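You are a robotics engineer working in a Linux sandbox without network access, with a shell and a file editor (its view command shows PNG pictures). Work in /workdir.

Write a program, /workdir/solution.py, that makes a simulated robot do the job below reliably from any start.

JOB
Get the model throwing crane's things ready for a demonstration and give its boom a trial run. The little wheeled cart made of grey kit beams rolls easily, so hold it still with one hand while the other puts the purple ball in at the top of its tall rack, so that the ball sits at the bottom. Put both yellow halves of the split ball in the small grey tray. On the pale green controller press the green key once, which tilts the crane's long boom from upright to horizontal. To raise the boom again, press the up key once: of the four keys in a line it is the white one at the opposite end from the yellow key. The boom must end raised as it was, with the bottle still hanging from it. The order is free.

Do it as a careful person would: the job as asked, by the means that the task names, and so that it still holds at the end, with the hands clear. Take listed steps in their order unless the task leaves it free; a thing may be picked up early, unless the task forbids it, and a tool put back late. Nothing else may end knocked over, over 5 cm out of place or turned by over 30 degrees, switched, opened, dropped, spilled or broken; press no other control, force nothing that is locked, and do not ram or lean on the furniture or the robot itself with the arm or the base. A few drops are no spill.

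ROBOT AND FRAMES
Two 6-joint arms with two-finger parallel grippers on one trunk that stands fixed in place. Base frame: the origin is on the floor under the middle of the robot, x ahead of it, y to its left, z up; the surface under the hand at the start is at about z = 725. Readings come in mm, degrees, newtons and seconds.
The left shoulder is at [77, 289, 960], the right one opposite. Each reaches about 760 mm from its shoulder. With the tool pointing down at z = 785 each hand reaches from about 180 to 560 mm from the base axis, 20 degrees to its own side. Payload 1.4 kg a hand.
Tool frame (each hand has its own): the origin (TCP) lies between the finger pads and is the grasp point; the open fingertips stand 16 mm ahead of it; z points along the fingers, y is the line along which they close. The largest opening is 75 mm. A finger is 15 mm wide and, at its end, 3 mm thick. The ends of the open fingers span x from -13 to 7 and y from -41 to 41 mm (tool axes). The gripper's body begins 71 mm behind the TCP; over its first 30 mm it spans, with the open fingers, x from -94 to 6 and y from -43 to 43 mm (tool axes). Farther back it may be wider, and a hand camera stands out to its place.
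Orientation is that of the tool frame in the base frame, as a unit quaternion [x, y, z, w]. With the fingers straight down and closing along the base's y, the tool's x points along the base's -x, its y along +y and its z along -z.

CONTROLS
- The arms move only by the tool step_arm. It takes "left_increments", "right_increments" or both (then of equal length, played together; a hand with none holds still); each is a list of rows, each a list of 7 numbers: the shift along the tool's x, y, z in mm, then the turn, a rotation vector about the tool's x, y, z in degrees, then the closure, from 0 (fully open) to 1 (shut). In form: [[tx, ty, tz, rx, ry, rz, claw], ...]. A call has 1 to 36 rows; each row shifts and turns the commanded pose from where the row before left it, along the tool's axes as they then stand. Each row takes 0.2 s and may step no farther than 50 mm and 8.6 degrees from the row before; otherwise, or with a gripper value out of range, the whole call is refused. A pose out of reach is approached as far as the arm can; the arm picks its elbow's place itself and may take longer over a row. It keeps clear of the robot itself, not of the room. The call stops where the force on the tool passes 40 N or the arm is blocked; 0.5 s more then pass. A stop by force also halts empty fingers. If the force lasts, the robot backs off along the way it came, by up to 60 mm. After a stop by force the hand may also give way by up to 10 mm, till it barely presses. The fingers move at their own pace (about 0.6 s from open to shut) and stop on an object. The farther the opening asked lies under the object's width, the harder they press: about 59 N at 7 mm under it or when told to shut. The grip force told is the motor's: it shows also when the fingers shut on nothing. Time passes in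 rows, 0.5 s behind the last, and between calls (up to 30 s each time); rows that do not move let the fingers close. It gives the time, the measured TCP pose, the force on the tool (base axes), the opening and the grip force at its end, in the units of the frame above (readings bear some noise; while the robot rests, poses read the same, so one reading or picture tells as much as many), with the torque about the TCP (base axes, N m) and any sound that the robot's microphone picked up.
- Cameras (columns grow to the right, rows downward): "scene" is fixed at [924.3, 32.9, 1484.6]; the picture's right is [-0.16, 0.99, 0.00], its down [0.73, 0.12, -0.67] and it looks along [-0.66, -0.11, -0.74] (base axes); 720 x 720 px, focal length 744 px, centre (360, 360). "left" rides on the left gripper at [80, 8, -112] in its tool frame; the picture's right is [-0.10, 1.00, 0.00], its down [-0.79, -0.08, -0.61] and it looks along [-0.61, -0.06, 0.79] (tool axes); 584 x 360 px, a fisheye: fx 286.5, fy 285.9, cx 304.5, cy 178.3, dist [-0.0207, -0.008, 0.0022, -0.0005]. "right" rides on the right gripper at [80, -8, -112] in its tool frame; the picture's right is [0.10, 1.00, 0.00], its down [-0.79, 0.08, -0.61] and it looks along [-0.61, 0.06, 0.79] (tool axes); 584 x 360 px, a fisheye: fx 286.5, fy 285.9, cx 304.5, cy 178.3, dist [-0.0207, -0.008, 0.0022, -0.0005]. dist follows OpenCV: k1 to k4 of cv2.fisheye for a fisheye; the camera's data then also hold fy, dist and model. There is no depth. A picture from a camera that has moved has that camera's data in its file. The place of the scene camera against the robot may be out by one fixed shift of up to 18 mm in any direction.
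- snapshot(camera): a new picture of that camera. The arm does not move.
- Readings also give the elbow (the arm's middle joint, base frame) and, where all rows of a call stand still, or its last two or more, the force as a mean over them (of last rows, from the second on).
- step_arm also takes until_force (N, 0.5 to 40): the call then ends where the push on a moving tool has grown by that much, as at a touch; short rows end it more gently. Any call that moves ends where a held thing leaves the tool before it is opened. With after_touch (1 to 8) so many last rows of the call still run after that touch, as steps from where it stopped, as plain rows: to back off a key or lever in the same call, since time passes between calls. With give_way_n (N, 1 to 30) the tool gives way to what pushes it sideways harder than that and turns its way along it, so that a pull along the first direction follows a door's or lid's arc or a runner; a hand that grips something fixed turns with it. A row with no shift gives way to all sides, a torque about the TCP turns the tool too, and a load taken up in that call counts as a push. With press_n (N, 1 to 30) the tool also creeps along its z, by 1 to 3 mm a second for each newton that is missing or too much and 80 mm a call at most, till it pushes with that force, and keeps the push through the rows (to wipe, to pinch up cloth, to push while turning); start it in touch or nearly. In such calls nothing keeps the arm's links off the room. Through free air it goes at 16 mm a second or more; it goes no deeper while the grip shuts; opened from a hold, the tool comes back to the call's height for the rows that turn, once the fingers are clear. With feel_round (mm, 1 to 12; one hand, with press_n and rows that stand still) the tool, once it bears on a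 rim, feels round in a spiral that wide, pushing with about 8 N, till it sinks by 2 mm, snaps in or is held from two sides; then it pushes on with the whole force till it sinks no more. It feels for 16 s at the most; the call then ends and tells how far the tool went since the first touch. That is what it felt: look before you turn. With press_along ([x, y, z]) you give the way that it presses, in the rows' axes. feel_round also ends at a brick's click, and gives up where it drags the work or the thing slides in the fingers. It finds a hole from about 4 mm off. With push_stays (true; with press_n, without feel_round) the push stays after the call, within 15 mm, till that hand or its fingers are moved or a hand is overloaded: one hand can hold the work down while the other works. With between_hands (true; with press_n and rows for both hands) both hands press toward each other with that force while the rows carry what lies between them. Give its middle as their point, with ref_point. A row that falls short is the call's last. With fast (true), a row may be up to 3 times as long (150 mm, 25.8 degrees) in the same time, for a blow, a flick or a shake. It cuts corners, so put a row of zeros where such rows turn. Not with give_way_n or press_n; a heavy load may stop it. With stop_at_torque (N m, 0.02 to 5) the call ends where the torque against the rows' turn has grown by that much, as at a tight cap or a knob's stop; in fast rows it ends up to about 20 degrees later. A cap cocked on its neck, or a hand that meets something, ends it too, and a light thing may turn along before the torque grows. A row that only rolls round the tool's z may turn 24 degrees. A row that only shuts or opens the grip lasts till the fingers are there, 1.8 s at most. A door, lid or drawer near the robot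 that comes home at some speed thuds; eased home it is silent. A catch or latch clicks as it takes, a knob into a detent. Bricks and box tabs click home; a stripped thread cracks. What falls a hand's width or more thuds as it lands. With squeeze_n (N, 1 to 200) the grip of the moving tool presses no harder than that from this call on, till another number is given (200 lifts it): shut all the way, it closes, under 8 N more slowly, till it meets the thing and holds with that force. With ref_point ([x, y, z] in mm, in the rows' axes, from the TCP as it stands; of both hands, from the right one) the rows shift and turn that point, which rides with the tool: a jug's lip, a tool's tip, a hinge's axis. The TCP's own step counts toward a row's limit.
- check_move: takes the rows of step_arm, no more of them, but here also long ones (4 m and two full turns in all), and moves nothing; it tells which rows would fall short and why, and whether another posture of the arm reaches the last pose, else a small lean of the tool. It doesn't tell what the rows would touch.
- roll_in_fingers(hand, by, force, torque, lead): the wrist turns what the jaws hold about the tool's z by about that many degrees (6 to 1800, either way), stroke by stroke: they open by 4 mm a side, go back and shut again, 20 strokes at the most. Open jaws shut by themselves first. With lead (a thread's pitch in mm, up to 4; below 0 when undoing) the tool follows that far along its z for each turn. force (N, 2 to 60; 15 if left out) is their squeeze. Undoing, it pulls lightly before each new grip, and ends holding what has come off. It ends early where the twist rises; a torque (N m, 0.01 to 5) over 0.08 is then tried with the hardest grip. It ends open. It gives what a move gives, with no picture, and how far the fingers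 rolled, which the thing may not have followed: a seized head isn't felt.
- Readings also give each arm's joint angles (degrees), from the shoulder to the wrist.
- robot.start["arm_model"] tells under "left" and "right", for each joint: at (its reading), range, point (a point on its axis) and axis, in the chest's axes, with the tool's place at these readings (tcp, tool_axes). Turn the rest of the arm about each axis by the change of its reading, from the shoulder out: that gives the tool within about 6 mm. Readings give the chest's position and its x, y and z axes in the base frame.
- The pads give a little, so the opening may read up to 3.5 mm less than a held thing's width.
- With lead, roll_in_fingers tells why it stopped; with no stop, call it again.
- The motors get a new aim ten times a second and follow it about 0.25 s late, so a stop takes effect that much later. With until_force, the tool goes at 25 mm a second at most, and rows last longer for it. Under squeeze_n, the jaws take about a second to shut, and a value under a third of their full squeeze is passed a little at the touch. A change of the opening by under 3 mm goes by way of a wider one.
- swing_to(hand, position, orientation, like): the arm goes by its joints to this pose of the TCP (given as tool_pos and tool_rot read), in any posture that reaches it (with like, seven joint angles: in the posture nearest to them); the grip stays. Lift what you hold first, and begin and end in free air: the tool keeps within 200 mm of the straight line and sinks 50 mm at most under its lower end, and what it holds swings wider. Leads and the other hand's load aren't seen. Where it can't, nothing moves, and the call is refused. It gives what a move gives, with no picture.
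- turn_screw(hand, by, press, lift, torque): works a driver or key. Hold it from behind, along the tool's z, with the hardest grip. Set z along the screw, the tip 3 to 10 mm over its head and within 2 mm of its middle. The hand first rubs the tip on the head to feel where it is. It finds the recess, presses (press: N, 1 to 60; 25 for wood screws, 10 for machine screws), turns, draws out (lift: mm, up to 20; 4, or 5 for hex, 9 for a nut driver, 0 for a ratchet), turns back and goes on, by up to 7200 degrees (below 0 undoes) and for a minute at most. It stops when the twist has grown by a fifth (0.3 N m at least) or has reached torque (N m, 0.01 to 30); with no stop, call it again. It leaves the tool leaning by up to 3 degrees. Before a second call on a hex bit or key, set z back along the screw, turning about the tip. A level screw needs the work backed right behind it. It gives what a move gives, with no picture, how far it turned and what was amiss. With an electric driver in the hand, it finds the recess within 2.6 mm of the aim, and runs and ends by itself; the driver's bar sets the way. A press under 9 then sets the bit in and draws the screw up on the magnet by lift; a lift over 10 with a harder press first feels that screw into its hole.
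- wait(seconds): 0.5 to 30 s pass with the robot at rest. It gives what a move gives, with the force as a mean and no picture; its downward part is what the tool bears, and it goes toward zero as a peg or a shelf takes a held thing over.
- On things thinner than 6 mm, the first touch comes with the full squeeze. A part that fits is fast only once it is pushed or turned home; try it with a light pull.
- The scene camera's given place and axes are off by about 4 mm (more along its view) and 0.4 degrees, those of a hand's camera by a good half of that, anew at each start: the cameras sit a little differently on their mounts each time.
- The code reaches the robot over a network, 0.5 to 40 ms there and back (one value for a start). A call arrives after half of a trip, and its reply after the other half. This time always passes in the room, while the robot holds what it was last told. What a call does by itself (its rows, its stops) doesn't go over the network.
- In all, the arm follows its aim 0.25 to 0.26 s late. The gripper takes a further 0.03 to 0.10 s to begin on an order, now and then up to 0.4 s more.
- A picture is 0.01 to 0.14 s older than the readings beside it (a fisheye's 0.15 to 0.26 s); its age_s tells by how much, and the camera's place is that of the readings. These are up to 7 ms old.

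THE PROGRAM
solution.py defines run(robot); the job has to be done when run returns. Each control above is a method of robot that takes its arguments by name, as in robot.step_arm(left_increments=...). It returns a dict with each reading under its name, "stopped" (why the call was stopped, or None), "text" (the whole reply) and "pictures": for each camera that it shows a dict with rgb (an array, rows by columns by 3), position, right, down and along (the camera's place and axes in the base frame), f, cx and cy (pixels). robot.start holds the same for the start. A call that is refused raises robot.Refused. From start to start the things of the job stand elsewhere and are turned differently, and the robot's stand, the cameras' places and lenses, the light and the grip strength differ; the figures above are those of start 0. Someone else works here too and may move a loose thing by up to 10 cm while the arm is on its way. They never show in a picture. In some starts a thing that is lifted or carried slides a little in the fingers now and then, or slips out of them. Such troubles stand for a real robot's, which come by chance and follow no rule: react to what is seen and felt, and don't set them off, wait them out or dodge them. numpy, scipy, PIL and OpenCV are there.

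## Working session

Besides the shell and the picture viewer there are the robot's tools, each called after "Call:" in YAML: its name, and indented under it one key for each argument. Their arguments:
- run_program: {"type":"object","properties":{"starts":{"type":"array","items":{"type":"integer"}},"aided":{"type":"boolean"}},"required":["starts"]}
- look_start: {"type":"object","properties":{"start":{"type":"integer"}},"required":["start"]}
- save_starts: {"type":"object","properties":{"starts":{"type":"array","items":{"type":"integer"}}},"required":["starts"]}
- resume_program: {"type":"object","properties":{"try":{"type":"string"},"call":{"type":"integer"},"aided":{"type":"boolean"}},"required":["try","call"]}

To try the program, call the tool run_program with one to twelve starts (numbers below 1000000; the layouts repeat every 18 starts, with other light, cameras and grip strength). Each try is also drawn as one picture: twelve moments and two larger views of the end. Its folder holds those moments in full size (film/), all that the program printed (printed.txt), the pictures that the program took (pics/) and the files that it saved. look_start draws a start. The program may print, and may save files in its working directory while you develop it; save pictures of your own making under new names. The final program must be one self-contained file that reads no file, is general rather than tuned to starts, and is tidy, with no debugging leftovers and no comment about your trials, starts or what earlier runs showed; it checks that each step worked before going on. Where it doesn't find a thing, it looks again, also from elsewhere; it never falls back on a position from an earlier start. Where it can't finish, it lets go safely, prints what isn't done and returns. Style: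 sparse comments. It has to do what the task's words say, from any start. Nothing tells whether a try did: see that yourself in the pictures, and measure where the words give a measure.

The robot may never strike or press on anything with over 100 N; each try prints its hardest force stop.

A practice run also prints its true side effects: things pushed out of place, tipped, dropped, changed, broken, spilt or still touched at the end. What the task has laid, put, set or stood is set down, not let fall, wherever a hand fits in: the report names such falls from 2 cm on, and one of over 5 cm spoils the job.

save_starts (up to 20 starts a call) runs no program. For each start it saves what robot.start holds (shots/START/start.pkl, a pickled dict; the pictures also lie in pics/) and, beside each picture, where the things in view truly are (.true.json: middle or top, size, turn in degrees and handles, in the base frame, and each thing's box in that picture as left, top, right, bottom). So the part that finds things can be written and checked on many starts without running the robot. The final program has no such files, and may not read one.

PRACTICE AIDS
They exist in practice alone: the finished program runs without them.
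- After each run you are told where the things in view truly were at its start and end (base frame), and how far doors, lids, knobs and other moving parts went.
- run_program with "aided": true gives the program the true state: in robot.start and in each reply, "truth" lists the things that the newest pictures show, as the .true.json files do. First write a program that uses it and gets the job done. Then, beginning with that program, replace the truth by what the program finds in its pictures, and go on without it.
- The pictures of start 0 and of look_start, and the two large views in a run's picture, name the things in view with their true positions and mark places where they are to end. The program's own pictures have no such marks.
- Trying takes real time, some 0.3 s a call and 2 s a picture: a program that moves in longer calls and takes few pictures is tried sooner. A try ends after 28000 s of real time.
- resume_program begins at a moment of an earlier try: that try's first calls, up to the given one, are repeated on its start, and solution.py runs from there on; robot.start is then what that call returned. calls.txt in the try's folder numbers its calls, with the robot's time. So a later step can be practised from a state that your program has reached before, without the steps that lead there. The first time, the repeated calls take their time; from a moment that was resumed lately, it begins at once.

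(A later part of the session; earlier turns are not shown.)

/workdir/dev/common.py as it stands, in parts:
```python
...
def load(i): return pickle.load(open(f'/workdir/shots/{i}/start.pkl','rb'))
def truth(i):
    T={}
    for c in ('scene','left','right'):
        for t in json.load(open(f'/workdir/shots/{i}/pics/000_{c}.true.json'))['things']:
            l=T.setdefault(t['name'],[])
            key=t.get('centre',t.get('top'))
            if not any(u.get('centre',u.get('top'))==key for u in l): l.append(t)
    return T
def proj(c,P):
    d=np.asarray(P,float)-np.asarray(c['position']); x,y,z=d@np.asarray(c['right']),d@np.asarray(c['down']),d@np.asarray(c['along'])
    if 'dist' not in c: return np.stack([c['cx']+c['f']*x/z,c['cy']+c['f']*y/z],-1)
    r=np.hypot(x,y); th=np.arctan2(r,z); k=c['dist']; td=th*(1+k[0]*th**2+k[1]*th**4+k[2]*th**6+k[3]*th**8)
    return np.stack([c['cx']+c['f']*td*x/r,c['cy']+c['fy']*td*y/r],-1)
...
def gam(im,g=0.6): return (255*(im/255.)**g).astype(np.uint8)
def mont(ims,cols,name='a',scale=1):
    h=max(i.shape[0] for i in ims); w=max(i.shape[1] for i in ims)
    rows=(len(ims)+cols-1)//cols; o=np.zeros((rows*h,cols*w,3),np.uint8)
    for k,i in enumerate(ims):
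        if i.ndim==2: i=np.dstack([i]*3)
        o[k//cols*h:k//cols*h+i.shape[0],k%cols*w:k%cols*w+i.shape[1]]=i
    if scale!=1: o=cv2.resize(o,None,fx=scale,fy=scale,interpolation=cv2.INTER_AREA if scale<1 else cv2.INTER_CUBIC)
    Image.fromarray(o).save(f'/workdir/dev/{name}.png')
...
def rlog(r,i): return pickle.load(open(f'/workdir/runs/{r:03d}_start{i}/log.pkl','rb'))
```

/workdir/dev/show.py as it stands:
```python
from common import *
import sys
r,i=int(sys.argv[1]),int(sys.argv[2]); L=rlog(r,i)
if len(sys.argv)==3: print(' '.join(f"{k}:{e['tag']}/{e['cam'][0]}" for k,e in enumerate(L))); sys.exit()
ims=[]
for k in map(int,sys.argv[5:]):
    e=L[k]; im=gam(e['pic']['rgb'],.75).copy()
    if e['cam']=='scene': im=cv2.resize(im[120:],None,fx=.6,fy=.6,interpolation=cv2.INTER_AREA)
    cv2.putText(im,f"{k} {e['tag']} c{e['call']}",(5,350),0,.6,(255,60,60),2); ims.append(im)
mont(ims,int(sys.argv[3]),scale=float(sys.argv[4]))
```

Call:
run_program:
  starts: [2,12,1,5,9,16]
  aided: true

```text
start 2: the program ran to its end; ended at 1046 s after 400 calls; force stops 0; side effects: none; picture: runs/018_start2/film.png
truly, at the start (base frame, mm): ball cart middle [424.0, -144.0, 834.0], turned -105.0 degrees; plastic ball middle [590.0, -250.0, 751.0], turned -118.0 degrees; cart ball rack top [414.0, -147.0, 770.0], turned -105.0 degrees; half of a split ball middle [542.0, 152.0, 738.0], turned -117.0 degrees; grey scrap tray top [467.0, 42.0, 728.0], turned -135.0 degrees; half of a split ball middle [537.0, -71.0, 738.0], turned -135.0 degrees; level key middle [675.0, -6.0, 770.0], slid to -0.0 (shut 0.0, open 2.0); up key middle [687.0, 17.0, 770.0], slid to -0.0 (shut 0.0, open 2.0); ball gate middle [384.0, -136.0, 781.0], turned to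 0.0 degrees (shut 0.0, open 95.0); cart front wheel middle [341.0, -177.0, 736.0], turned to 0.0 degrees (shut 0.0, open 360.0); cart lamp key middle [479.0, -158.0, 796.0], slid to -0.0 (shut 0.0, open 2.0); cart front wheel middle [369.0, -74.0, 736.0], turned to 0.0 degrees (shut 0.0, open 360.0); cart wheel middle [441.0, -218.0, 753.0], turned to 0.0 degrees (shut 0.0, open 360.0); cart wheel middle [476.0, -88.0, 753.0], turned to 0.0 degrees (shut 0.0, open 360.0); printer front flap middle [315.0, -491.0, 935.0], turned to -0.0 degrees (shut 0.0, open 88.0); scrap tray middle [467.0, 42.0, 742.0], turned -135.0 degrees
truly, at the end (base frame, mm): ball cart middle [423.0, -144.0, 834.0], turned -104.0 degrees; plastic ball middle [408.0, -146.0, 796.0], turned -173.0 degrees; cart ball rack top [413.0, -148.0, 770.0], turned -104.0 degrees; half of a split ball middle [474.0, 65.0, 742.0], turned -148.0 degrees; grey scrap tray top [461.0, 43.0, 728.0], turned -133.0 degrees; half of a split ball middle [437.0, 22.0, 742.0], turned -130.0 degrees; level key middle [680.0, -4.0, 770.0], slid to -0.0 (shut 0.0, open 2.0); up key middle [692.0, 19.0, 770.0], slid to -0.0 (shut 0.0, open 2.0); printer front flap middle [315.0, -491.0, 935.0], turned to -0.0 degrees (shut 0.0, open 88.0); ball gate middle [383.0, -137.0, 781.0], turned to 0.0 degrees (shut 0.0, open 95.0); cart front wheel middle [341.0, -178.0, 736.0], turned to 13.5 degrees (shut 0.0, open 360.0); cart wheel middle [441.0, -218.0, 753.0], turned to -0.1 degrees (shut 0.0, open 360.0); cart lamp key middle [478.0, -158.0, 796.0], slid to -0.0 (shut 0.0, open 2.0); cart front wheel middle [367.0, -74.0, 736.0], turned to 15.7 degrees (shut 0.0, open 360.0); bottle cap middle [431.0, 474.0, 828.0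], turned -135.0 degrees; cart wheel middle [474.0, -88.0, 753.0], turned to 2.6 degrees (shut 0.0, open 360.0)
truly, parts that move: level key slides from 0 (shut) to 2 (open) mm: -0 at the start, -0 to 0.9 on the way, -0 at the end; up key slides from 0 (shut) to 2 (open) mm: -0 at the start, -0 to -0 on the way, -0 at the end; ball gate turns from 0 (shut) to 95 (open) degrees: 0 at the start, 0 to 0 on the way, 0 at the end; cart front wheel turns from 0 (shut) to 360 (open) degrees: 0 at the start, 0 to 0 on the way, 0 at the end; cart lamp key slides from 0 (shut) to 2 (open) mm: -0 at the start, -0 to -0 on the way, -0 at the end; cart front wheel turns from 0 (shut) to 360 (open) degrees: 0 at the start, 0 to 0 on the way, 0 at the end; cart wheel turns from 0 (shut) to 360 (open) degrees: 0 at the start, -0.1 to 2.1 on the way, -0.1 at the end; cart wheel turns from 0 (shut) to 360 (open) degrees: 0 at the start, 0 to 0 on the way, 0 at the end
  display LEVEL
   display LEVEL
try_boom: the display does not show UP
Not done: the boom has not been lowered and raised
calls 400 1045.7
real 1749

start 12: the program ran to its end; ended at 1521 s after 321 calls; force stops 0; side effects: power key was pressed out of turn; picture: runs/018_start12/film.png
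truly, at the start (base frame, mm): ball cart middle [355.0, -54.0, 834.0], turned -126.0 degrees; plastic ball middle [496.0, -134.0, 751.0], turned -160.0 degrees; cart ball rack top [344.0, -54.0, 770.0], turned -126.0 degrees; half of a split ball middle [511.0, 254.0, 738.0], turned -155.0 degrees; grey scrap tray top [450.0, 158.0, 728.0], turned -54.0 degrees; half of a split ball middle [502.0, 35.0, 738.0], turned -135.0 degrees; level key middle [639.0, 100.0, 770.0], slid to -0.0 (shut 0.0, open 2.0); up key middle [652.0, 123.0, 770.0], slid to -0.0 (shut 0.0, open 2.0); cart lamp key middle [401.0, -87.0, 796.0], slid to -0.0 (shut 0.0, open 2.0); ball gate middle [320.0, -32.0, 781.0], turned to 0.0 degrees (shut 0.0, open 95.0); cart wheel middle [344.0, -129.0, 753.0], turned to 0.0 degrees (shut 0.0, open 360.0); cart front wheel middle [266.0, -55.0, 736.0], turned to 0.0 degrees (shut 0.0, open 360.0); cart wheel middle [423.0, -21.0, 753.0], turned to 0.0 degrees (shut 0.0, open 360.0); cart front wheel middle [328.0, 31.0, 736.0], turned to 0.0 degrees (shut 0.0, open 360.0); printer front flap middle [280.0, -385.0, 935.0], turned to -0.0 degrees (shut 0.0, open 88.0); scrap tray middle [450.0, 158.0, 742.0], turned -54.0 degrees
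truly, at the end (base frame, mm): ball cart middle [357.0, -55.0, 834.0], turned -127.0 degrees; plastic ball middle [344.0, -49.0, 796.0], turned -78.0 degrees; cart ball rack top [347.0, -54.0, 770.0], turned -127.0 degrees; half of a split ball middle [423.0, 181.0, 742.0], turned -115.0 degrees; grey scrap tray top [449.0, 158.0, 728.0], turned -54.0 degrees; half of a split ball middle [466.0, 137.0, 742.0], turned -179.0 degrees; level key middle [627.0, 103.0, 770.0], slid to -0.0 (shut 0.0, open 2.0); up key middle [637.0, 127.0, 770.0], slid to -0.0 (shut 0.0, open 2.0); printer front flap middle [280.0, -385.0, 935.0], turned to -0.0 degrees (shut 0.0, open 88.0); cart wheel middle [345.0, -130.0, 753.0], turned to -2.4 degrees (shut 0.0, open 360.0); cart lamp key middle [402.0, -89.0, 796.0], slid to -0.0 (shut 0.0, open 2.0); ball gate middle [322.0, -33.0, 781.0], turned to 0.0 degrees (shut 0.0, open 95.0); cart front wheel middle [268.0, -54.0, 736.0], turned to -5.1 degrees (shut 0.0, open 360.0); cart front wheel middle [332.0, 31.0, 736.0], turned to -7.7 degrees (shut 0.0, open 360.0); scrap tray middle [449.0, 158.0, 742.0], turned -54.0 degrees; printer paper drawer middle [373.0, -435.0, 776.0], slid to 0.0 (shut 0.0, open 310.0)
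truly, parts that move: level key slides from 0 (shut) to 2 (open) mm: -0 at the start, -0 to 2 on the way, -0 at the end; up key slides from 0 (shut) to 2 (open) mm: -0 at the start, -0 to 2 on the way, -0 at the end; cart lamp key slides from 0 (shut) to 2 (open) mm: -0 at the start, -0 to -0 on the way, -0 at the end; ball gate turns from 0 (shut) to 95 (open) degrees: 0 at the start, 0 to 0 on the way, 0 at the end; cart wheel turns from 0 (shut) to 360 (open) degrees: 0 at the start, 0 to 0 on the way, 0 at the end; cart front wheel turns from 0 (shut) to 360 (open) degrees: 0 at the start, 0 to 0 on the way, 0 at the end; cart wheel turns from 0 (shut) to 360 (open) degrees: 0 at the start, 0 to 0 on the way, 0 at the end; cart front wheel turns from 0 (shut) to 360 (open) degrees: 0 at the start, 0 to 0 on the way, 0 at the end
.8, 163.2]), 127)} None True [] [array([33.9, 10.8, 26.1]), array([-28.5,   2. ,  26.1])]
== try_boom 321 1518.8
All done.
calls 321 1518.8
real 3129

start 1: the program ran to its end; ended at 437 s after 170 calls; force stops 0; side effects: none; picture: runs/018_start1/film.png
truly, at the start (base frame, mm): ball cart middle [424.0, -144.0, 834.0], turned -105.0 degrees; plastic ball middle [589.0, -303.0, 751.0], turned 25.0 degrees; cart ball rack top [414.0, -147.0, 770.0], turned -105.0 degrees; half of a split ball middle [550.0, 150.0, 738.0], turned 45.0 degrees; grey scrap tray top [483.0, 53.0, 728.0], turned -69.0 degrees; half of a split ball middle [551.0, -88.0, 738.0], turned 39.0 degrees; level key middle [675.0, -6.0, 770.0], slid to -0.0 (shut 0.0, open 2.0); up key middle [687.0, 17.0, 770.0], slid to -0.0 (shut 0.0, open 2.0); ball gate middle [384.0, -136.0, 781.0], turned to 0.0 degrees (shut 0.0, open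 95.0); cart lamp key middle [479.0, -158.0, 796.0], slid to -0.0 (shut 0.0, open 2.0); cart front wheel middle [341.0, -177.0, 736.0], turned to 0.0 degrees (shut 0.0, open 360.0); cart wheel middle [441.0, -218.0, 753.0], turned to 0.0 degrees (shut 0.0, open 360.0); cart front wheel middle [369.0, -74.0, 736.0], turned to 0.0 degrees (shut 0.0, open 360.0); cart wheel middle [476.0, -88.0, 753.0], turned to 0.0 degrees (shut 0.0, open 360.0); scrap tray middle [483.0, 53.0, 742.0], turned -69.0 degrees; printer front flap middle [315.0, -491.0, 935.0], turned to -0.0 degrees (shut 0.0, open 88.0)
truly, at the end (base frame, mm): ball cart middle [434.0, -150.0, 834.0], turned -100.0 degrees; plastic ball middle [425.0, -154.0, 796.0], turned 177.0 degrees; cart ball rack top [425.0, -154.0, 770.0], turned -100.0 degrees; half of a split ball middle [487.0, 20.0, 742.0], turned -22.0 degrees; grey scrap tray top [476.0, 53.0, 728.0], turned -67.0 degrees; half of a split ball middle [463.0, 88.0, 742.0], turned 125.0 degrees; level key middle [675.0, -6.0, 770.0], slid to -0.0 (shut 0.0, open 2.0); up key middle [688.0, 17.0, 770.0], slid to -0.0 (shut 0.0, open 2.0); printer front flap middle [315.0, -491.0, 935.0], turned to -0.0 degrees (shut 0.0, open 88.0); ball gate middle [393.0, -146.0, 781.0], turned to 0.0 degrees (shut 0.0, open 95.0); cart front wheel middle [354.0, -190.0, 736.0], turned to -31.2 degrees (shut 0.0, open 360.0); cart front wheel middle [373.0, -84.0, 736.0], turned to -4.5 degrees (shut 0.0, open 360.0); cart lamp key middle [490.0, -160.0, 796.0], slid to -0.0 (shut 0.0, open 2.0); cart wheel middle [457.0, -222.0, 753.0], turned to -33.6 degrees (shut 0.0, open 360.0); cart wheel middle [481.0, -90.0, 753.0], turned to -12.1 degrees (shut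 0.0, open 360.0); scrap tray middle [476.0, 53.0, 742.0], turned -67.0 degrees
truly, parts that move: level key slides from 0 (shut) to 2 (open) mm: -0 at the start, -0 to 1.9 on the way, -0 at the end; up key slides from 0 (shut) to 2 (open) mm: -0 at the start, -0 to 2 on the way, -0 at the end; ball gate turns from 0 (shut) to 95 (open) degrees: 0 at the start, 0 to 0 on the way, 0 at the end; cart lamp key slides from 0 (shut) to 2 (open) mm: -0 at the start, -0 to -0 on the way, -0 at the end; cart front wheel turns from 0 (shut) to 360 (open) degrees: 0 at the start, 0 to 0 on the way, 0 at the end; cart wheel turns from 0 (shut) to 360 (open) degrees: 0 at the start, 0 to 0 on the way, 0 at the end; cart front wheel turns from 0 (shut) to 360 (open) degrees: 0 at the start, 0 to 0 on the way, 0 at the end; cart wheel turns from 0 (shut) to 360 (open) degrees: 0 at the start, -0.6 to 0 on the way, -0.6 at the end
476.3,  48.6]), 113)} None True [] [array([41.8,  1.7, 26.1]), array([-31.3,   7.4,  26.1])]
== try_boom 170 435.1
All done.
calls 170 435.1
real 816

start 5: the program ran to its end; ended at 615 s after 153 calls; force stops 0; side effects: none; picture: runs/018_start5/film.png
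truly, at the start (base frame, mm): ball cart middle [367.0, -137.0, 834.0], turned -128.0 degrees; plastic ball middle [524.0, -240.0, 751.0], turned 93.0 degrees; cart ball rack top [356.0, -136.0, 770.0], turned -128.0 degrees; half of a split ball middle [541.0, 159.0, 738.0], turned -81.0 degrees; grey scrap tray top [431.0, 78.0, 728.0], turned -135.0 degrees; half of a split ball middle [477.0, -16.0, 738.0], turned 46.0 degrees; level key middle [640.0, 30.0, 770.0], slid to -0.0 (shut 0.0, open 2.0); up key middle [652.0, 52.0, 770.0], slid to -0.0 (shut 0.0, open 2.0); cart lamp key middle [411.0, -172.0, 796.0], slid to -0.0 (shut 0.0, open 2.0); ball gate middle [332.0, -114.0, 781.0], turned to 0.0 degrees (shut 0.0, open 95.0); cart wheel middle [354.0, -212.0, 753.0], turned to 0.0 degrees (shut 0.0, open 360.0); cart front wheel middle [278.0, -135.0, 736.0], turned to 0.0 degrees (shut 0.0, open 360.0); cart wheel middle [436.0, -106.0, 753.0], turned to 0.0 degrees (shut 0.0, open 360.0); cart front wheel middle [343.0, -51.0, 736.0], turned to 0.0 degrees (shut 0.0, open 360.0); scrap tray middle [431.0, 78.0, 742.0], turned -135.0 degrees; printer front flap middle [279.0, -456.0, 935.0], turned to -0.0 degrees (shut 0.0, open 88.0)
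truly, at the end (base frame, mm): ball cart middle [366.0, -138.0, 834.0], turned -127.0 degrees; plastic ball middle [357.0, -138.0, 796.0], turned -173.0 degrees; cart ball rack top [355.0, -138.0, 770.0], turned -127.0 degrees; half of a split ball middle [450.0, 105.0, 742.0], turned -129.0 degrees; grey scrap tray top [430.0, 78.0, 728.0], turned -136.0 degrees; half of a split ball middle [410.0, 65.0, 742.0], turned -8.0 degrees; level key middle [640.0, 30.0, 770.0], slid to -0.0 (shut 0.0, open 2.0); up key middle [652.0, 52.0, 770.0], slid to -0.0 (shut 0.0, open 2.0); printer front flap middle [279.0, -456.0, 935.0], turned to -0.0 degrees (shut 0.0, open 88.0); ball gate middle [331.0, -116.0, 781.0], turned to 0.0 degrees (shut 0.0, open 95.0); cart lamp key middle [411.0, -172.0, 796.0], slid to -0.0 (shut 0.0, open 2.0); cart wheel middle [354.0, -213.0, 753.0], turned to -1.3 degrees (shut 0.0, open 360.0); cart front wheel middle [276.0, -138.0, 736.0], turned to 2.9 degrees (shut 0.0, open 360.0); cart front wheel middle [341.0, -52.0, 736.0], turned to 8.5 degrees (shut 0.0, open 360.0); cart wheel middle [434.0, -106.0, 753.0], turned to 5.3 degrees (shut 0.0, open 360.0); scrap tray middle [430.0, 78.0, 742.0], turned -136.0 degrees
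truly, parts that move: level key slides from 0 (shut) to 2 (open) mm: -0 at the start, -0 to 2 on the way, -0 at the end; up key slides from 0 (shut) to 2 (open) mm: -0 at the start, -0 to 2 on the way, -0 at the end; cart lamp key slides from 0 (shut) to 2 (open) mm: -0 at the start, -0 to -0 on the way, -0 at the end; ball gate turns from 0 (shut) to 95 (open) degrees: 0 at the start, 0 to 0 on the way, 0 at the end; cart wheel turns from 0 (shut) to 360 (open) degrees: 0 at the start, -1.4 to 0 on the way, -1.4 at the end; cart front wheel turns from 0 (shut) to 360 (open) degrees: 0 at the start, 0 to 0 on the way, 0 at the end; cart wheel turns from 0 (shut) to 360 (open) degrees: 0 at the start, -1.1 to 0 on the way, -1.1 at the end; cart front wheel turns from 0 (shut) to 360 (open) degrees: 0 at the start, -1.6 to 0 on the way, -1.6 at the end
431.1,  75.8]), 44)} None True [] [array([30. ,  4.9, 26.1]), array([-26.2,   3.6,  26.1])]
== try_boom 153 612.8
All done.
calls 153 612.8
real 1259

start 9: the program ran to its end; ended at 416 s after 162 calls; force stops 0; side effects: none; picture: runs/018_start9/film.png
truly, at the start (base frame, mm): ball cart middle [355.0, -113.0, 834.0], turned -85.0 degrees; plastic ball middle [494.0, -234.0, 751.0], turned -97.0 degrees; cart ball rack top [347.0, -120.0, 770.0], turned -85.0 degrees; half of a split ball middle [491.0, 158.0, 738.0], turned -53.0 degrees; grey scrap tray top [443.0, 85.0, 728.0], turned 133.0 degrees; half of a split ball middle [502.0, -35.0, 738.0], turned -135.0 degrees; level key middle [640.0, 30.0, 770.0], slid to -0.0 (shut 0.0, open 2.0); up key middle [652.0, 52.0, 770.0], slid to -0.0 (shut 0.0, open 2.0); ball gate middle [314.0, -120.0, 781.0], turned to 0.0 degrees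 (shut 0.0, open 95.0); cart lamp key middle [411.0, -108.0, 796.0], slid to -0.0 (shut 0.0, open 2.0); cart front wheel middle [288.0, -172.0, 736.0], turned to 0.0 degrees (shut 0.0, open 360.0); cart wheel middle [396.0, -176.0, 753.0], turned to 0.0 degrees (shut 0.0, open 360.0); cart front wheel middle [279.0, -66.0, 736.0], turned to 0.0 degrees (shut 0.0, open 360.0); scrap tray middle [443.0, 85.0, 742.0], turned 133.0 degrees; cart wheel middle [384.0, -43.0, 753.0], turned to 0.0 degrees (shut 0.0, open 360.0); printer front flap middle [279.0, -456.0, 935.0], turned to -0.0 degrees (shut 0.0, open 88.0)
truly, at the end (base frame, mm): ball cart middle [358.0, -114.0, 834.0], turned -84.0 degrees; plastic ball middle [345.0, -121.0, 796.0], turned 44.0 degrees; cart ball rack top [351.0, -120.0, 770.0], turned -84.0 degrees; half of a split ball middle [457.0, 71.0, 742.0], turned -175.0 degrees; grey scrap tray top [428.0, 98.0, 728.0], turned 136.0 degrees; half of a split ball middle [397.0, 124.0, 742.0], turned -93.0 degrees; level key middle [636.0, 31.0, 770.0], slid to -0.0 (shut 0.0, open 2.0); up key middle [647.0, 54.0, 770.0], slid to -0.0 (shut 0.0, open 2.0); printer front flap middle [279.0, -456.0, 935.0], turned to -0.0 degrees (shut 0.0, open 88.0); ball gate middle [318.0, -121.0, 781.0], turned to 0.0 degrees (shut 0.0, open 95.0); cart front wheel middle [293.0, -175.0, 736.0], turned to 2.9 degrees (shut 0.0, open 360.0); cart lamp key middle [415.0, -107.0, 796.0], slid to -0.0 (shut 0.0, open 2.0); cart wheel middle [401.0, -176.0, 753.0], turned to -12.1 degrees (shut 0.0, open 360.0); cart front wheel middle [281.0, -68.0, 736.0], turned to 3.2 degrees (shut 0.0, open 360.0); cart wheel middle [386.0, -43.0, 753.0], turned to -5.2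 degrees (shut 0.0, open 360.0); scrap tray middle [428.0, 98.0, 742.0], turned 136.0 degrees
truly, parts that move: level key slides from 0 (shut) to 2 (open) mm: -0 at the start, -0 to 1.4 on the way, -0 at the end; up key slides from 0 (shut) to 2 (open) mm: -0 at the start, -0 to 1.7 on the way, -0 at the end; ball gate turns from 0 (shut) to 95 (open) degrees: 0 at the start, 0 to 0 on the way, 0 at the end; cart lamp key slides from 0 (shut) to 2 (open) mm: -0 at the start, -0 to -0 on the way, -0 at the end; cart front wheel turns from 0 (shut) to 360 (open) degrees: 0 at the start, 0 to 0 on the way, 0 at the end; cart wheel turns from 0 (shut) to 360 (open) degrees: 0 at the start, 0 to 0 on the way, 0 at the end; cart front wheel turns from 0 (shut) to 360 (open) degrees: 0 at the start, 0 to 0 on the way, 0 at the end; cart wheel turns from 0 (shut) to 360 (open) degrees: 0 at the start, 0 to 0 on the way, 0 at the end
429.1,  95.3]), 136)} None True [] [array([44.2,  4.5, 26.2]), array([-35.6,   1.1,  26.1])]
== try_boom 162 413.9
All done.
calls 162 413.9
real 797

start 16: the program ran to its end; ended at 478 s after 147 calls; force stops 0; side effects: none; picture: runs/018_start16/film.png
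truly, at the start (base frame, mm): ball cart middle [389.0, -108.0, 834.0], turned -105.0 degrees; plastic ball middle [547.0, -298.0, 751.0], turned 109.0 degrees; cart ball rack top [379.0, -112.0, 770.0], turned -105.0 degrees; half of a split ball middle [532.0, 178.0, 738.0], turned 44.0 degrees; grey scrap tray top [431.0, 78.0, 728.0], turned -135.0 degrees; half of a split ball middle [502.0, -35.0, 738.0], turned -135.0 degrees; level key middle [640.0, 30.0, 770.0], slid to -0.0 (shut 0.0, open 2.0); up key middle [652.0, 52.0, 770.0], slid to -0.0 (shut 0.0, open 2.0); ball gate middle [348.0, -101.0, 781.0], turned to 0.0 degrees (shut 0.0, open 95.0); cart front wheel middle [306.0, -142.0, 736.0], turned to 0.0 degrees (shut 0.0, open 360.0); cart lamp key middle [443.0, -123.0, 796.0], slid to -0.0 (shut 0.0, open 2.0); cart front wheel middle [334.0, -38.0, 736.0], turned to 0.0 degrees (shut 0.0, open 360.0); cart wheel middle [406.0, -182.0, 753.0], turned to 0.0 degrees (shut 0.0, open 360.0); scrap tray middle [431.0, 78.0, 742.0], turned -135.0 degrees; cart wheel middle [440.0, -53.0, 753.0], turned to 0.0 degrees (shut 0.0, open 360.0); printer front flap middle [280.0, -456.0, 935.0], turned to -0.0 degrees (shut 0.0, open 88.0)
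truly, at the end (base frame, mm): ball cart middle [388.0, -111.0, 834.0], turned -102.0 degrees; plastic ball middle [377.0, -117.0, 796.0], turned -144.0 degrees; cart ball rack top [378.0, -115.0, 770.0], turned -102.0 degrees; half of a split ball middle [447.0, 102.0, 742.0], turned 2.0 degrees; grey scrap tray top [430.0, 79.0, 728.0], turned -136.0 degrees; half of a split ball middle [406.0, 66.0, 742.0], turned -117.0 degrees; level key middle [640.0, 30.0, 770.0], slid to -0.0 (shut 0.0, open 2.0); up key middle [652.0, 52.0, 770.0], slid to -0.0 (shut 0.0, open 2.0); printer front flap middle [280.0, -456.0, 935.0], turned to -0.0 degrees (shut 0.0, open 88.0); ball gate middle [347.0, -105.0, 781.0], turned to 0.0 degrees (shut 0.0, open 95.0); cart front wheel middle [307.0, -148.0, 736.0], turned to -2.1 degrees (shut 0.0, open 360.0); cart wheel middle [409.0, -184.0, 753.0], turned to -6.7 degrees (shut 0.0, open 360.0); cart lamp key middle [443.0, -123.0, 796.0], slid to -0.0 (shut 0.0, open 2.0); cart front wheel middle [329.0, -44.0, 736.0], turned to 18.0 degrees (shut 0.0, open 360.0); scrap tray middle [430.0, 79.0, 742.0], turned -136.0 degrees; cart wheel middle [437.0, -53.0, 753.0], turned to 4.0 degrees (shut 0.0, open 360.0)
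truly, parts that move: level key slides from 0 (shut) to 2 (open) mm: -0 at the start, -0 to 2 on the way, -0 at the end; up key slides from 0 (shut) to 2 (open) mm: -0 at the start, -0 to 2 on the way, -0 at the end; ball gate turns from 0 (shut) to 95 (open) degrees: 0 at the start, 0 to 0 on the way, 0 at the end; cart front wheel turns from 0 (shut) to 360 (open) degrees: 0 at the start, 0 to 0 on the way, 0 at the end; cart lamp key slides from 0 (shut) to 2 (open) mm: -0 at the start, -0 to -0 on the way, -0 at the end; cart front wheel turns from 0 (shut) to 360 (open) degrees: 0 at the start, 0 to 0 on the way, 0 at the end; cart wheel turns from 0 (shut) to 360 (open) degrees: 0 at the start, 0 to 0 on the way, 0 at the end; cart wheel turns from 0 (shut) to 360 (open) degrees: 0 at the start, -1.1 to 0 on the way, -1.1 at the end
[429. ,  73.5]), 44)} None True [] [array([-28.8,  11. ,  26. ]), array([26. ,  9.3, 25.9])]
== try_boom 147 448.4
All done.
calls 147 448.4
real 985
```

```bash
cd /workdir/runs; f(){ echo "#### $1"; grep -v survey 018_start$1/out.txt | cut -c1-170; }; f 2 | awk '/== try_boom/{p=1} p' | head -90; f 12 | head -150
```

```text
== try_boom 106 239.5
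     sight controller 0.66 [-4.   3.6  1.8] [ 0.7 -1.  -0.1]
     sight controller 0.52 [-3.1  3.4  2.3] [ 0.2 -0.2 -0.1]
   hover 24.2 1.9 2.0
     sight controller 0.45 [-3.2  3.3  1.9] [ 0.9 -0.  -0.1]
   hover 10.5 -0.2 0.5
   display UP
   display UP
   display UP
   display UP
   display UP
try_boom: the display does not show LEVEL
== try_boom 129 298.8
     sight controller 0.67 [-3.8  3.8  2.1] [ 0.7 -1.1 -0.2]
     sight controller 0.53 [-3.5  4.2  1.8] [ 0.2 -0.  -0.2]
   hover 26.7 2.9 3.4
     sight controller 0.47 [-2.8  4.9  1.9] [ 0.4 -0.   0. ]
   hover 12.8 -0.7 1.5
   display UP
   display UP
   display UP
   display UP
   display UP
try_boom: the display does not show LEVEL
== try_boom 152 358.5
     sight controller 0.67 [-3.6  3.8  1.9] [ 0.5 -1.  -0.3]
     sight controller 0.54 [-3.6  3.8  2.7] [ 0.1  0.1 -0.3]
   hover 27.6 2.1 3.0
     sight controller 0.46 [-3.   4.9  2. ] [ 1.   0.2 -0.1]
   hover 10.8 -0.6 1.9
   display UP
   display UP
   display UP
   display UP
   display UP
try_boom: the display does not show LEVEL
== try_boom 175 417.0
     sight controller 0.68 [-3.8  4.3  2.2] [ 0.6 -1.  -0.3]
     sight controller 0.56 [-3.1  4.8  2.8] [-0.1  0.1 -0.4]
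   hover 29.3 2.8 5.1
     sight controller 0.47 [-2.2  4.9  1.7] [0.6 0.  0.1]
   hover 12.2 1.0 1.5
   display UP
   display UP
   display UP
   display UP
   display UP
try_boom: the display does not show LEVEL
== try_boom 198 476.9
     sight controller 0.69 [-3.9  3.8  2.1] [ 0.4 -0.9 -0.4]
     sight controller 0.58 [-2.5  5.4  3.3] [-0.5  0.2 -0.5]
   hover 27.8 3.4 8.6
     sight controller 0.49 [-2.4  4.9  2.3] [ 0.2 -0.1  0.2]
   hover 14.2 0.1 0.1
   display LEVEL
     sight controller 0.68 [-4.3  7.1  2.8] [ 0.8  0.2 -0.1]
     sight controller 0.68 [-4.5  7.8  2.1] [ 0.3  0.4 -0.6]
     sight controller 0.49 [-6.   5.1  2.2] [0.4 0.7 0.1]
   hover 31.6 4.4 4.9
     sight controller 0.43 [-6.9  5.1  2.2] [-1.4  1.  -2.1]
   hover 11.7 0.1 0.6
   display LEVEL
   display LEVEL
   display LEVEL
   display LEVEL
   display LEVEL
try_boom: the display does not show UP
== try_boom 238 609.4
     sight controller 0.69 [-6.1  3.8  0.7] [ 0.8 -0.2 -0.1]
     sight controller 0.58 [-5.3  5.6  1.4] [ 0.3  0.8 -0.1]
   hover 34.3 7.1 9.8
     sight controller 0.46 [-5.4  3.6 -0.1] [-0.7  0.4 -1.7]
   hover 12.3 0.3 1.7
   display LEVEL
   display LEVEL
   display LEVEL
   display LEVEL
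   display LEVEL
try_boom: the display does not show UP
== clear_halves 261 669.9
== load_ball 263 675.4
== try_boom 265 680.9
     sight controller 0.7 [-6.4  4.4  2.2] [ 1.  -0.1  0. ]
     sight controller 0.56 [-5.5  5.8  1.8] [0.4 0.9 0.1]
   hover 33.0 9.0 11.0
     sight controller 0.42 [-6.8  4.9  1.6] [-1.   0.9 -1.7]
   hover 14.6 0.1 0.9
   display LEVEL
   display LEVEL
   display LEVEL
#### 12
== clear_halves 0 0.0
     sight half [ 5.  32.9  1.4]
clear_halves: the half is not where it was
== clear_halves 6 47.8
     sight half [ 3.9 33.5  1.3]
     sight half [ 5.3 35.5  0. ]
     sight half [ 6.5 33.7 -0.5]
     sight half [ 6.5 29.9 -1.3]
   gripped 50.8
     sight tray 0.72 [ 0.8 -0.5 -2.7] [ 3.6  3.  -0.7]
     sight tray 0.71 [ 2.8 -2.4 -3.1] [ 4.   2.8 -1.1]
   stowed [array([-25. ,   0.1,  32. ])]
     sight half [-7.4 -2.1 -2.4]
     sight half [-6.2 -4.4 -3.2]
     sight half [-3.9 -4.5 -3.8]
   gripped 51.1
     sight tray 0.66 [-4.4  2.8  5.3] [ 2.1  2.6 -1. ]
     sight tray 0.65 [-2.3  0.5  4.3] [ 3.1  2.9 -0.8]
   stowed [array([37.3, 11.1, 30.8]), array([-25.7,   2. ,  29.7])]
== load_ball 63 172.0
     sight ball [-0.2 -2.3 -5.8]
     sight ball [ 1.1 -3.6 -5.7]
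     sight ball [ 3.  -4.9 -6.3]
   gripped 50.4
     sight cart 0.49 [  9.    4.7 -11.2] [ 1.5  4.1 -0.1]
     sight cart 0.54 [  9.6   4.2 -10.9] [ 1.3  4.  -0.2]
     sight cart 0.52 [  9.2   2.1 -10.7] [ 1.3  4.  -0.1]
     sight cart 0.47 [  9.8   1.7 -10.4] [1.2 3.8 0.1]
   holding 13.7
     sight cart 0.7 [ 2.9 -0.9 -1.4] [ 0.6  2.7 -0.8]
     sight cart 0.63 [ 4.5 -2.  -2. ] [ 0.7  2.6 -1. ]
  !! 101 None ['heard: thud']
== try_boom 108 267.3
     sight controller 0.77 [-4.4  5.8 -1.1] [ 0.4  1.5 -0.1]
     sight controller 0.63 [-2.   3.2 -3.5] [-0.4  2.7 -0.7]
   hover 22.9 5.5 5.5
     sight controller 0.57 [-1.2  2.3 -2.2] [-0.3  2.7 -0.5]
   hover 11.1 -0.0 0.3
   display None
   display None
   display None
     sight controller 0.76 [-4.4  5.8 -1.4] [ 0.5  1.5 -0. ]
     sight controller 0.76 [-4.4  5.7 -1.4] [ 0.4  1.6 -0.1]
   display UP
   display UP
try_boom: the display does not show LEVEL
== try_boom 134 444.1
     sight controller 0.76 [-5.5  3.7 -1.5] [ 0.3  1.5 -0.3]
     sight controller 0.64 [-1.9  2.7 -1.4] [-0.6  2.8 -0.6]
   hover 24.2 4.8 4.9
     sight controller 0.59 [-1.5  2.4 -2. ] [-0.3  2.7 -0.6]
   hover 10.5 0.5 1.3
  !! 145 None ['heard: click']
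   display None
   display None
   display None
     sight controller 0.76 [-3.9  5.9 -0.3] [ 0.2  1.7 -0.2]
     sight controller 0.76 [-3.9  5.7 -0.7] [-0.   1.7 -0.2]
   display LEVEL
     sight controller 0.75 [-3.7  5.8 -2.1] [-0.4  1.6 -0.4]
     sight controller 0.54 [-2.   2.8 -2.1] [-0.2  2.2 -0.3]
   hover 26.1 3.3 3.3
     sight controller 0.44 [-0.7  1.  -5.3] [-3.   2.6 -1.4]
   hover 12.7 3.3 4.3
     sight controller 0.47 [ 26.9 -25.3 -35.3] [-1.4  2.9 -0.7]
   hover 44.8 44.7 53.2
     sight controller 0.46 [ 0.4 -3.2 -3.3] [-2.5  3.7 -1.5]
   hover -8.7 -45.7 51.1
     sight controller 0.53 [ 28.1 -24.9 -37.2] [-0.8  1.4  2.4]
   hover 34.0 48.9 53.1
     sight controller 0.48 [-3.5 -2.6 -4.2] [-3.   4.4  0.6]
   hover -8.1 -52.0 56.1
   display None
   display None
   display None
     sight controller 0.76 [-7.2  6.8 -0.2] [0.3 1.4 2. ]
     sight controller 0.77 [-7.8  7.  -1.3] [-0.6  1.8  1.3]
     sight controller 0.77 [-7.9  7.2 -0.9] [-0.5  2.1  1.4]
   display LEVEL
   display LEVEL
try_boom: the display does not show UP
== try_boom 197 860.6
     sight controller 0.74 [-4.6  6.2 -1.1] [ 0.2  1.5 -0.1]
     sight controller 0.57 [-2.2  3.2 -1.6] [-0.1  2.4 -0.2]
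   hover 26.5 4.2 4.2
     sight controller 0.52 [ 26.8 -23.1 -34.9] [-0.1  2.8 -0. ]
   hover 47.8 49.5 56.9
     sight controller 0.46 [ 0.1 -3.7 -3.6] [-3.1  3.6 -1.8]
   hover -7.8 -48.1 51.9
     sight controller 0.51 [ 26.5 -23.2 -36. ] [-0.2  1.8  2.2]
   hover 33.1 48.1 52.3
     sight controller 0.34 [ 27.7 -32.2 -47.8] [-1.4  1.   2.9]
   hover 42.7 8.0 14.5
try_boom: the hand does not see the controller where it was
== try_boom 221 936.2
     sight controller 0.76 [-4.4  5.9 -1.6] [ 0.   1.4 -0.1]
     sight controller 0.56 [-1.1  1.2 -4.9] [-3.1  2.4 -1.7]
   hover 28.8 5.8 6.2
     sight controller 0.47 [-2.   2.5 -2.2] [0.6 1.9 0.5]
   hover 8.4 -2.8 2.9
     sight controller 0.5 [ 26.4 -22.9 -34.2] [-0.8  3.5 -0.5]
   hover 45.2 47.4 54.7
  !! 236 None ['heard: click']
   display None
   display None
   display None
     sight controller 0.76 [-3.8  6.3  0.4] [-0.   2.1 -0.5]
     sight controller 0.77 [-3.9  6.3  0.5] [-0.1  2.1 -0.5]
   display LEVEL
   display LEVEL
try_boom: the display does not show UP
== try_boom 251 1123.3
     sight controller 0.73 [-4.8  5.1 -1.4] [0.4 1.3 0. ]
     sight controller 0.55 [-2.6  3.1 -2.8] [ 0.1  2.4 -0.1]
   hover 25.3 2.6 2.7
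     sight controller 0.48 [ 25.6 -22.2 -34.7] [-1.5  2.7 -0.3]
   hover 46.1 48.0 55.3
     sight controller 0.47 [-0.1 -4.4 -4.4] [-3.2  4.6 -1.4]
   hover -6.6 -46.6 49.8
     sight controller 0.5 [ 23.9 -22.1 -32.9] [-0.4  3.   2.1]
   hover 29.6 42.7 46.4
     sight controller 0.48 [-4.7 -2.4 -4. ] [-3.1  4.2  0.8]
   hover -7.3 -46.7 50.9
     sight controller 0.46 [-9.7  3.3 -3.4] [0.9 1.3 4.8]
   hover -4.8 -5.8 9.6
   display None
   display None
   display None
     sight controller 0.73 [-11.    7.1   0.3] [1.  1.6 3.8]
     sight controller 0.74 [-10.9   7.5  -0. ] [0.  1.9 3.5]
     sight controller 0.74 [-11.    7.6   0.2] [-0.   2.   3.4]
   display None
   display LEVEL
try_boom: the display does not show UP
== try_boom 291 1333.5
     sight controller 0.72 [-5.4  4.7  0.8] [ 0.9  1.7 -0.3]
     sight controller 0.56 [-2.1  3.2 -0.2] [ 0.9  2.  -0.1]
   hover 24.3 1.7 2.2
     sight controller 0.51 [-1.5  2.2 -1.6] [1.3 1.8 0.4]
   hover 9.6 1.9 2.9
     sight controller 0.52 [-1.7  2.9 -0.7] [1.1 2.  0.2]
   hover 13.4 -1.2 1.6
  !! 305 None ['heard: click']
   display None
   display None
   display None
     sight controller 0.74 [-4.2  6.4  0.9] [ 0.5  1.9 -0.4]
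     sight controller 0.74 [-4.2  6.3  1.1] [ 0.7  1.9 -0.4]
   display UP
```

```bash
cd /workdir/dev; python show.py 18 12; echo; python show.py 18 2; python - <<'E'
from common import *
for i in range(18):
    c=load(i)['pictures']['scene']; k=np.array(truth(i)['level key'][0]['centre']); d=k-c['position']; print(i,np.array(c['position']),round(c['f']),proj(c,k),np.round(d/np.linalg.norm(d),2).tolist(),round(np.linalg.norm(d)))
E
```

```text
0:clear/s 1:clear/l 2:clear/s 3:clear/l 4:clear/l 5:clear/l 6:clear/l 7:clear/l 8:clear/l 9:clear/l 10:clear/s 11:clear/l 12:clear/l 13:clear/l 14:clear/l 15:clear/l 16:clear/l 17:clear/s 18:load_/s 19:load_/r 20:load_/r 21:load_/r 22:load_/l 23:load_/l 24:load_/l 25:load_/l 26:load_/r 27:load_/r 28:load_/r 29:try_b/s 30:try_b/l 31:try_b/l 32:try_b/l 33:try_b/s 34:try_b/s 35:try_b/s 36:try_b/s 37:try_b/l 38:try_b/l 39:try_b/s 40:try_b/s 41:try_b/l 42:try_b/l 43:try_b/l 44:try_b/s 45:try_b/s 46:try_b/s 47:try_b/s 48:try_b/l 49:try_b/l 50:try_b/s 51:try_b/l 52:try_b/l 53:try_b/l 54:try_b/l 55:try_b/l 56:try_b/l 57:try_b/l 58:try_b/s 59:try_b/s 60:try_b/s 61:try_b/s 62:try_b/l 63:try_b/l 64:try_b/l 65:try_b/s 66:try_b/s 67:try_b/l 68:try_b/l 69:try_b/l 70:try_b/l 71:try_b/l 72:try_b/l 73:try_b/l 74:try_b/s 75:try_b/l 76:try_b/l 77:try_b/l 78:try_b/l 79:try_b/s 80:try_b/s 81:try_b/s 82:try_b/s 83:try_b/l 84:try_b/l 85:try_b/s 86:try_b/s 87:try_b/l 88:try_b/l 89:try_b/l 90:try_b/l 91:try_b/l 92:try_b/l 93:try_b/l 94:try_b/s 95:try_b/s 96:try_b/s 97:try_b/s 98:try_b/l 99:try_b/l 100:try_b/l 101:try_b/s 102:try_b/s 103:try_b/l 104:try_b/l 105:try_b/l 106:try_b/l 107:try_b/s 108:try_b/s 109:try_b/s 110:try_b/s 111:try_b/l 112:try_b/l 113:clear/s 114:load_/s

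0:clear/s 1:clear/l 2:clear/l 3:clear/l 4:clear/l 5:clear/l 6:clear/l 7:clear/s 8:clear/r 9:clear/r 10:clear/r 11:clear/r 12:clear/r 13:clear/r 14:clear/s 15:load_/s 16:load_/r 17:load_/r 18:load_/r 19:load_/l 20:load_/l 21:load_/l 22:load_/r 23:load_/r 24:load_/r 25:try_b/s 26:try_b/l 27:try_b/l 28:try_b/l 29:try_b/s 30:try_b/s 31:try_b/s 32:try_b/s 33:try_b/s 34:try_b/s 35:try_b/l 36:try_b/l 37:try_b/l 38:try_b/s 39:try_b/s 40:try_b/s 41:try_b/s 42:try_b/s 43:try_b/s 44:try_b/l 45:try_b/l 46:try_b/l 47:try_b/s 48:try_b/s 49:try_b/s 50:try_b/s 51:try_b/s 52:try_b/s 53:try_b/l 54:try_b/l 55:try_b/l 56:try_b/s 57:try_b/s 58:try_b/s 59:try_b/s 60:try_b/s 61:try_b/s 62:try_b/l 63:try_b/l 64:try_b/l 65:try_b/s 66:try_b/s 67:try_b/l 68:try_b/l 69:try_b/l 70:try_b/l 71:try_b/s 72:try_b/s 73:try_b/s 74:try_b/s 75:try_b/s 76:try_b/s 77:try_b/l 78:try_b/l 79:try_b/l 80:try_b/s 81:try_b/s 82:try_b/s 83:try_b/s 84:try_b/s 85:clear/s 86:load_/s 87:try_b/s 88:try_b/l 89:try_b/l 90:try_b/l 91:try_b/s 92:try_b/s 93:try_b/s 94:try_b/s 95:try_b/s 96:try_b/s 97:try_b/l 98:try_b/l 99:try_b/l 100:try_b/l 101:try_b/s 102:try_b/s 103:try_b/s 104:try_b/s 105:try_b/s 106:try_b/s 107:try_b/l 108:try_b/l 109:try_b/l 110:try_b/l 111:try_b/s 112:try_b/l 113:try_b/l 114:try_b/l 115:try_b/s 116:try_b/s 117:try_b/s 118:try_b/s 119:try_b/s 120:try_b/s 121:try_b/l 122:try_b/l 123:try_b/l 124:try_b/s 125:try_b/s 126:try_b/s 127:try_b/s 128:try_b/s 129:try_b/s 130:try_b/l 131:try_b/l 132:try_b/l 133:try_b/s 134:try_b/s 135:try_b/s 136:try_b/s 137:try_b/s
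0 [ 924.3   32.9 1484.6] 744 [404.1 639.2] [-0.37, -0.0, -0.93] 769
1 [1073.1 -223.3 1353. ] 816 [494.6 565.9] [-0.54, 0.29, -0.79] 739
2 [1009.4 -211.8 1385.5] 903 [487.8 631.6] [-0.46, 0.28, -0.84] 730
3 [1057.8   76.1 1275.9] 807 [399.5 626.9] [-0.64, -0.07, -0.77] 658
4 [ 977.7 -173.9 1421.9] 799 [488.  617.9] [-0.44, 0.27, -0.86] 762
5 [ 619.7  390.6 1522.1] 789 [191.3 527.3] [0.02, -0.43, -0.9] 834
6 [ 930.7  -35.8 1471.7] 848 [454.8 646.6] [-0.38, 0.18, -0.91] 772
7 [1064.8   67.  1279.1] 911 [409.2 636.6] [-0.67, -0.11, -0.74] 691
8 [1011.9  224.3 1285.9] 852 [339.6 633.3] [-0.56, -0.29, -0.78] 665
9 [1019.1  -75.4 1329.8] 876 [472.  643.3] [-0.55, 0.15, -0.82] 684
10 [ 873.3 -305.7 1466.1] 800 [543.  546.6] [-0.29, 0.42, -0.86] 807
11 [ 916.3 -341.2 1477.2] 830 [535.2 534.4] [-0.29, 0.41, -0.86] 819
12 [ 785.9  290.6 1520.4] 743 [295. 630.] [-0.19, -0.24, -0.95] 788
13 [ 649.1  672.3 1745.2] 989 [181.7 501.9] [-0.01, -0.55, -0.84] 1168
14 [1023.3 -187.  1343.7] 889 [499.3 588.3] [-0.57, 0.25, -0.78] 733
15 [ 759.5  178.2 1518.4] 717 [247.4 617.6] [-0.15, -0.28, -0.95] 789
16 [1035.6 -186.2 1381.5] 772 [497.4 575.3] [-0.52, 0.28, -0.8] 760
17 [ 511.3  509.  1431. ] 775 [165.8 474.3] [0.16, -0.58, -0.8] 826
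```

```bash
cd /workdir/runs; f(){ echo "#### $1"; grep -v survey 018_start$1/out.txt | cut -c1-170; }; for i in 1 5 9 16; do f $i | awk '/== try_boom/{p=1} /####/{print} p' | grep -v "sight contr" | tr '\n' ';' | sed 's/  */ /g'; echo; done
```

```text
#### 1;== try_boom 105 241.7; hover 28.6 -0.4 1.5; hover 12.0 0.1 2.1; !! 119 None ['heard: click']; display LEVEL; hover 22.5 -6.5 7.4; hover 9.9 0.9 0.9; display LEVEL; display LEVEL; display LEVEL; display LEVEL; display LEVEL;try_boom: the display does not show UP;== try_boom 146 375.5; hover 31.3 0.9 5.4; hover 6.5 -6.0 6.5; hover 11.9 1.0 1.1; !! 163 None ['heard: click']; display UP;== clear_halves 168 435.1;== load_ball 169 435.1;== try_boom 170 435.1;All done.;calls 170 435.1;real 816;
#### 5;== try_boom 102 233.2; hover 24.1 3.1 3.2; hover 12.4 -1.2 1.4; !! 113 None ['heard: click']; display None; display None; display None; display LEVEL; hover 26.1 3.9 4.0; hover 9.6 -1.1 1.1; !! 137 None ['heard: click']; display None; display None; display None; display UP;== clear_halves 151 612.8;== load_ball 152 612.8;== try_boom 153 612.8;All done.;calls 153 612.8;real 1259;
#### 9;== try_boom 108 245.4; hover 25.2 -1.0 1.8; hover 9.1 -0.8 2.8; !! 119 None ['heard: click']; display LEVEL; hover 19.1 -0.7 1.7; hover 45.4 49.1 56.5;try_boom: the hand does not see the controller where it was;== try_boom 140 359.8; hover 22.8 1.6 2.0; hover 43.7 49.3 55.5; hover 0.6 -48.1 51.0; !! 155 None ['heard: click']; display UP;== clear_halves 160 413.9;== load_ball 161 413.9;== try_boom 162 413.9;All done.;calls 162 413.9;real 797;
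#### 16;== try_boom 114 306.0; hover 23.7 -0.1 2.1; hover 12.0 0.2 0.8; !! 125 None ['heard: click']; display LEVEL; hover 24.8 -0.2 0.5; hover 10.8 -1.1 1.1; !! 140 None ['heard: click']; display UP;== clear_halves 145 448.4;== load_ball 146 448.4;== try_boom 147 448.4;All done.;calls 147 448.4;real 985;
```

```bash
cd /workdir/dev; python - <<'E'
from common import *
ims=[]
for i,ks in ((2,[28,29,55,64]),(12,[32,33,52,54]),):
    L=rlog(18,i)
    for k in ks:
        e=L[k]; im=gam(e['pic']['rgb'],.8)
        if e['cam']=='scene':
            u,v=proj(e['pic'],truth(i)['level key'][0]['centre']).astype(int); v=min(v,720-90); im=cv2.resize(im[v-90:v+90,u-146:u+146],None,fx=2,fy=2,interpolation=cv2.INTER_CUBIC)
        im=im.copy(); cv2.putText(im,f"{i}:{k}",(5,350),0,.6,(255,60,60),2); ims.append(im)
mont(ims,2)
E
```

```text
(no output)
```

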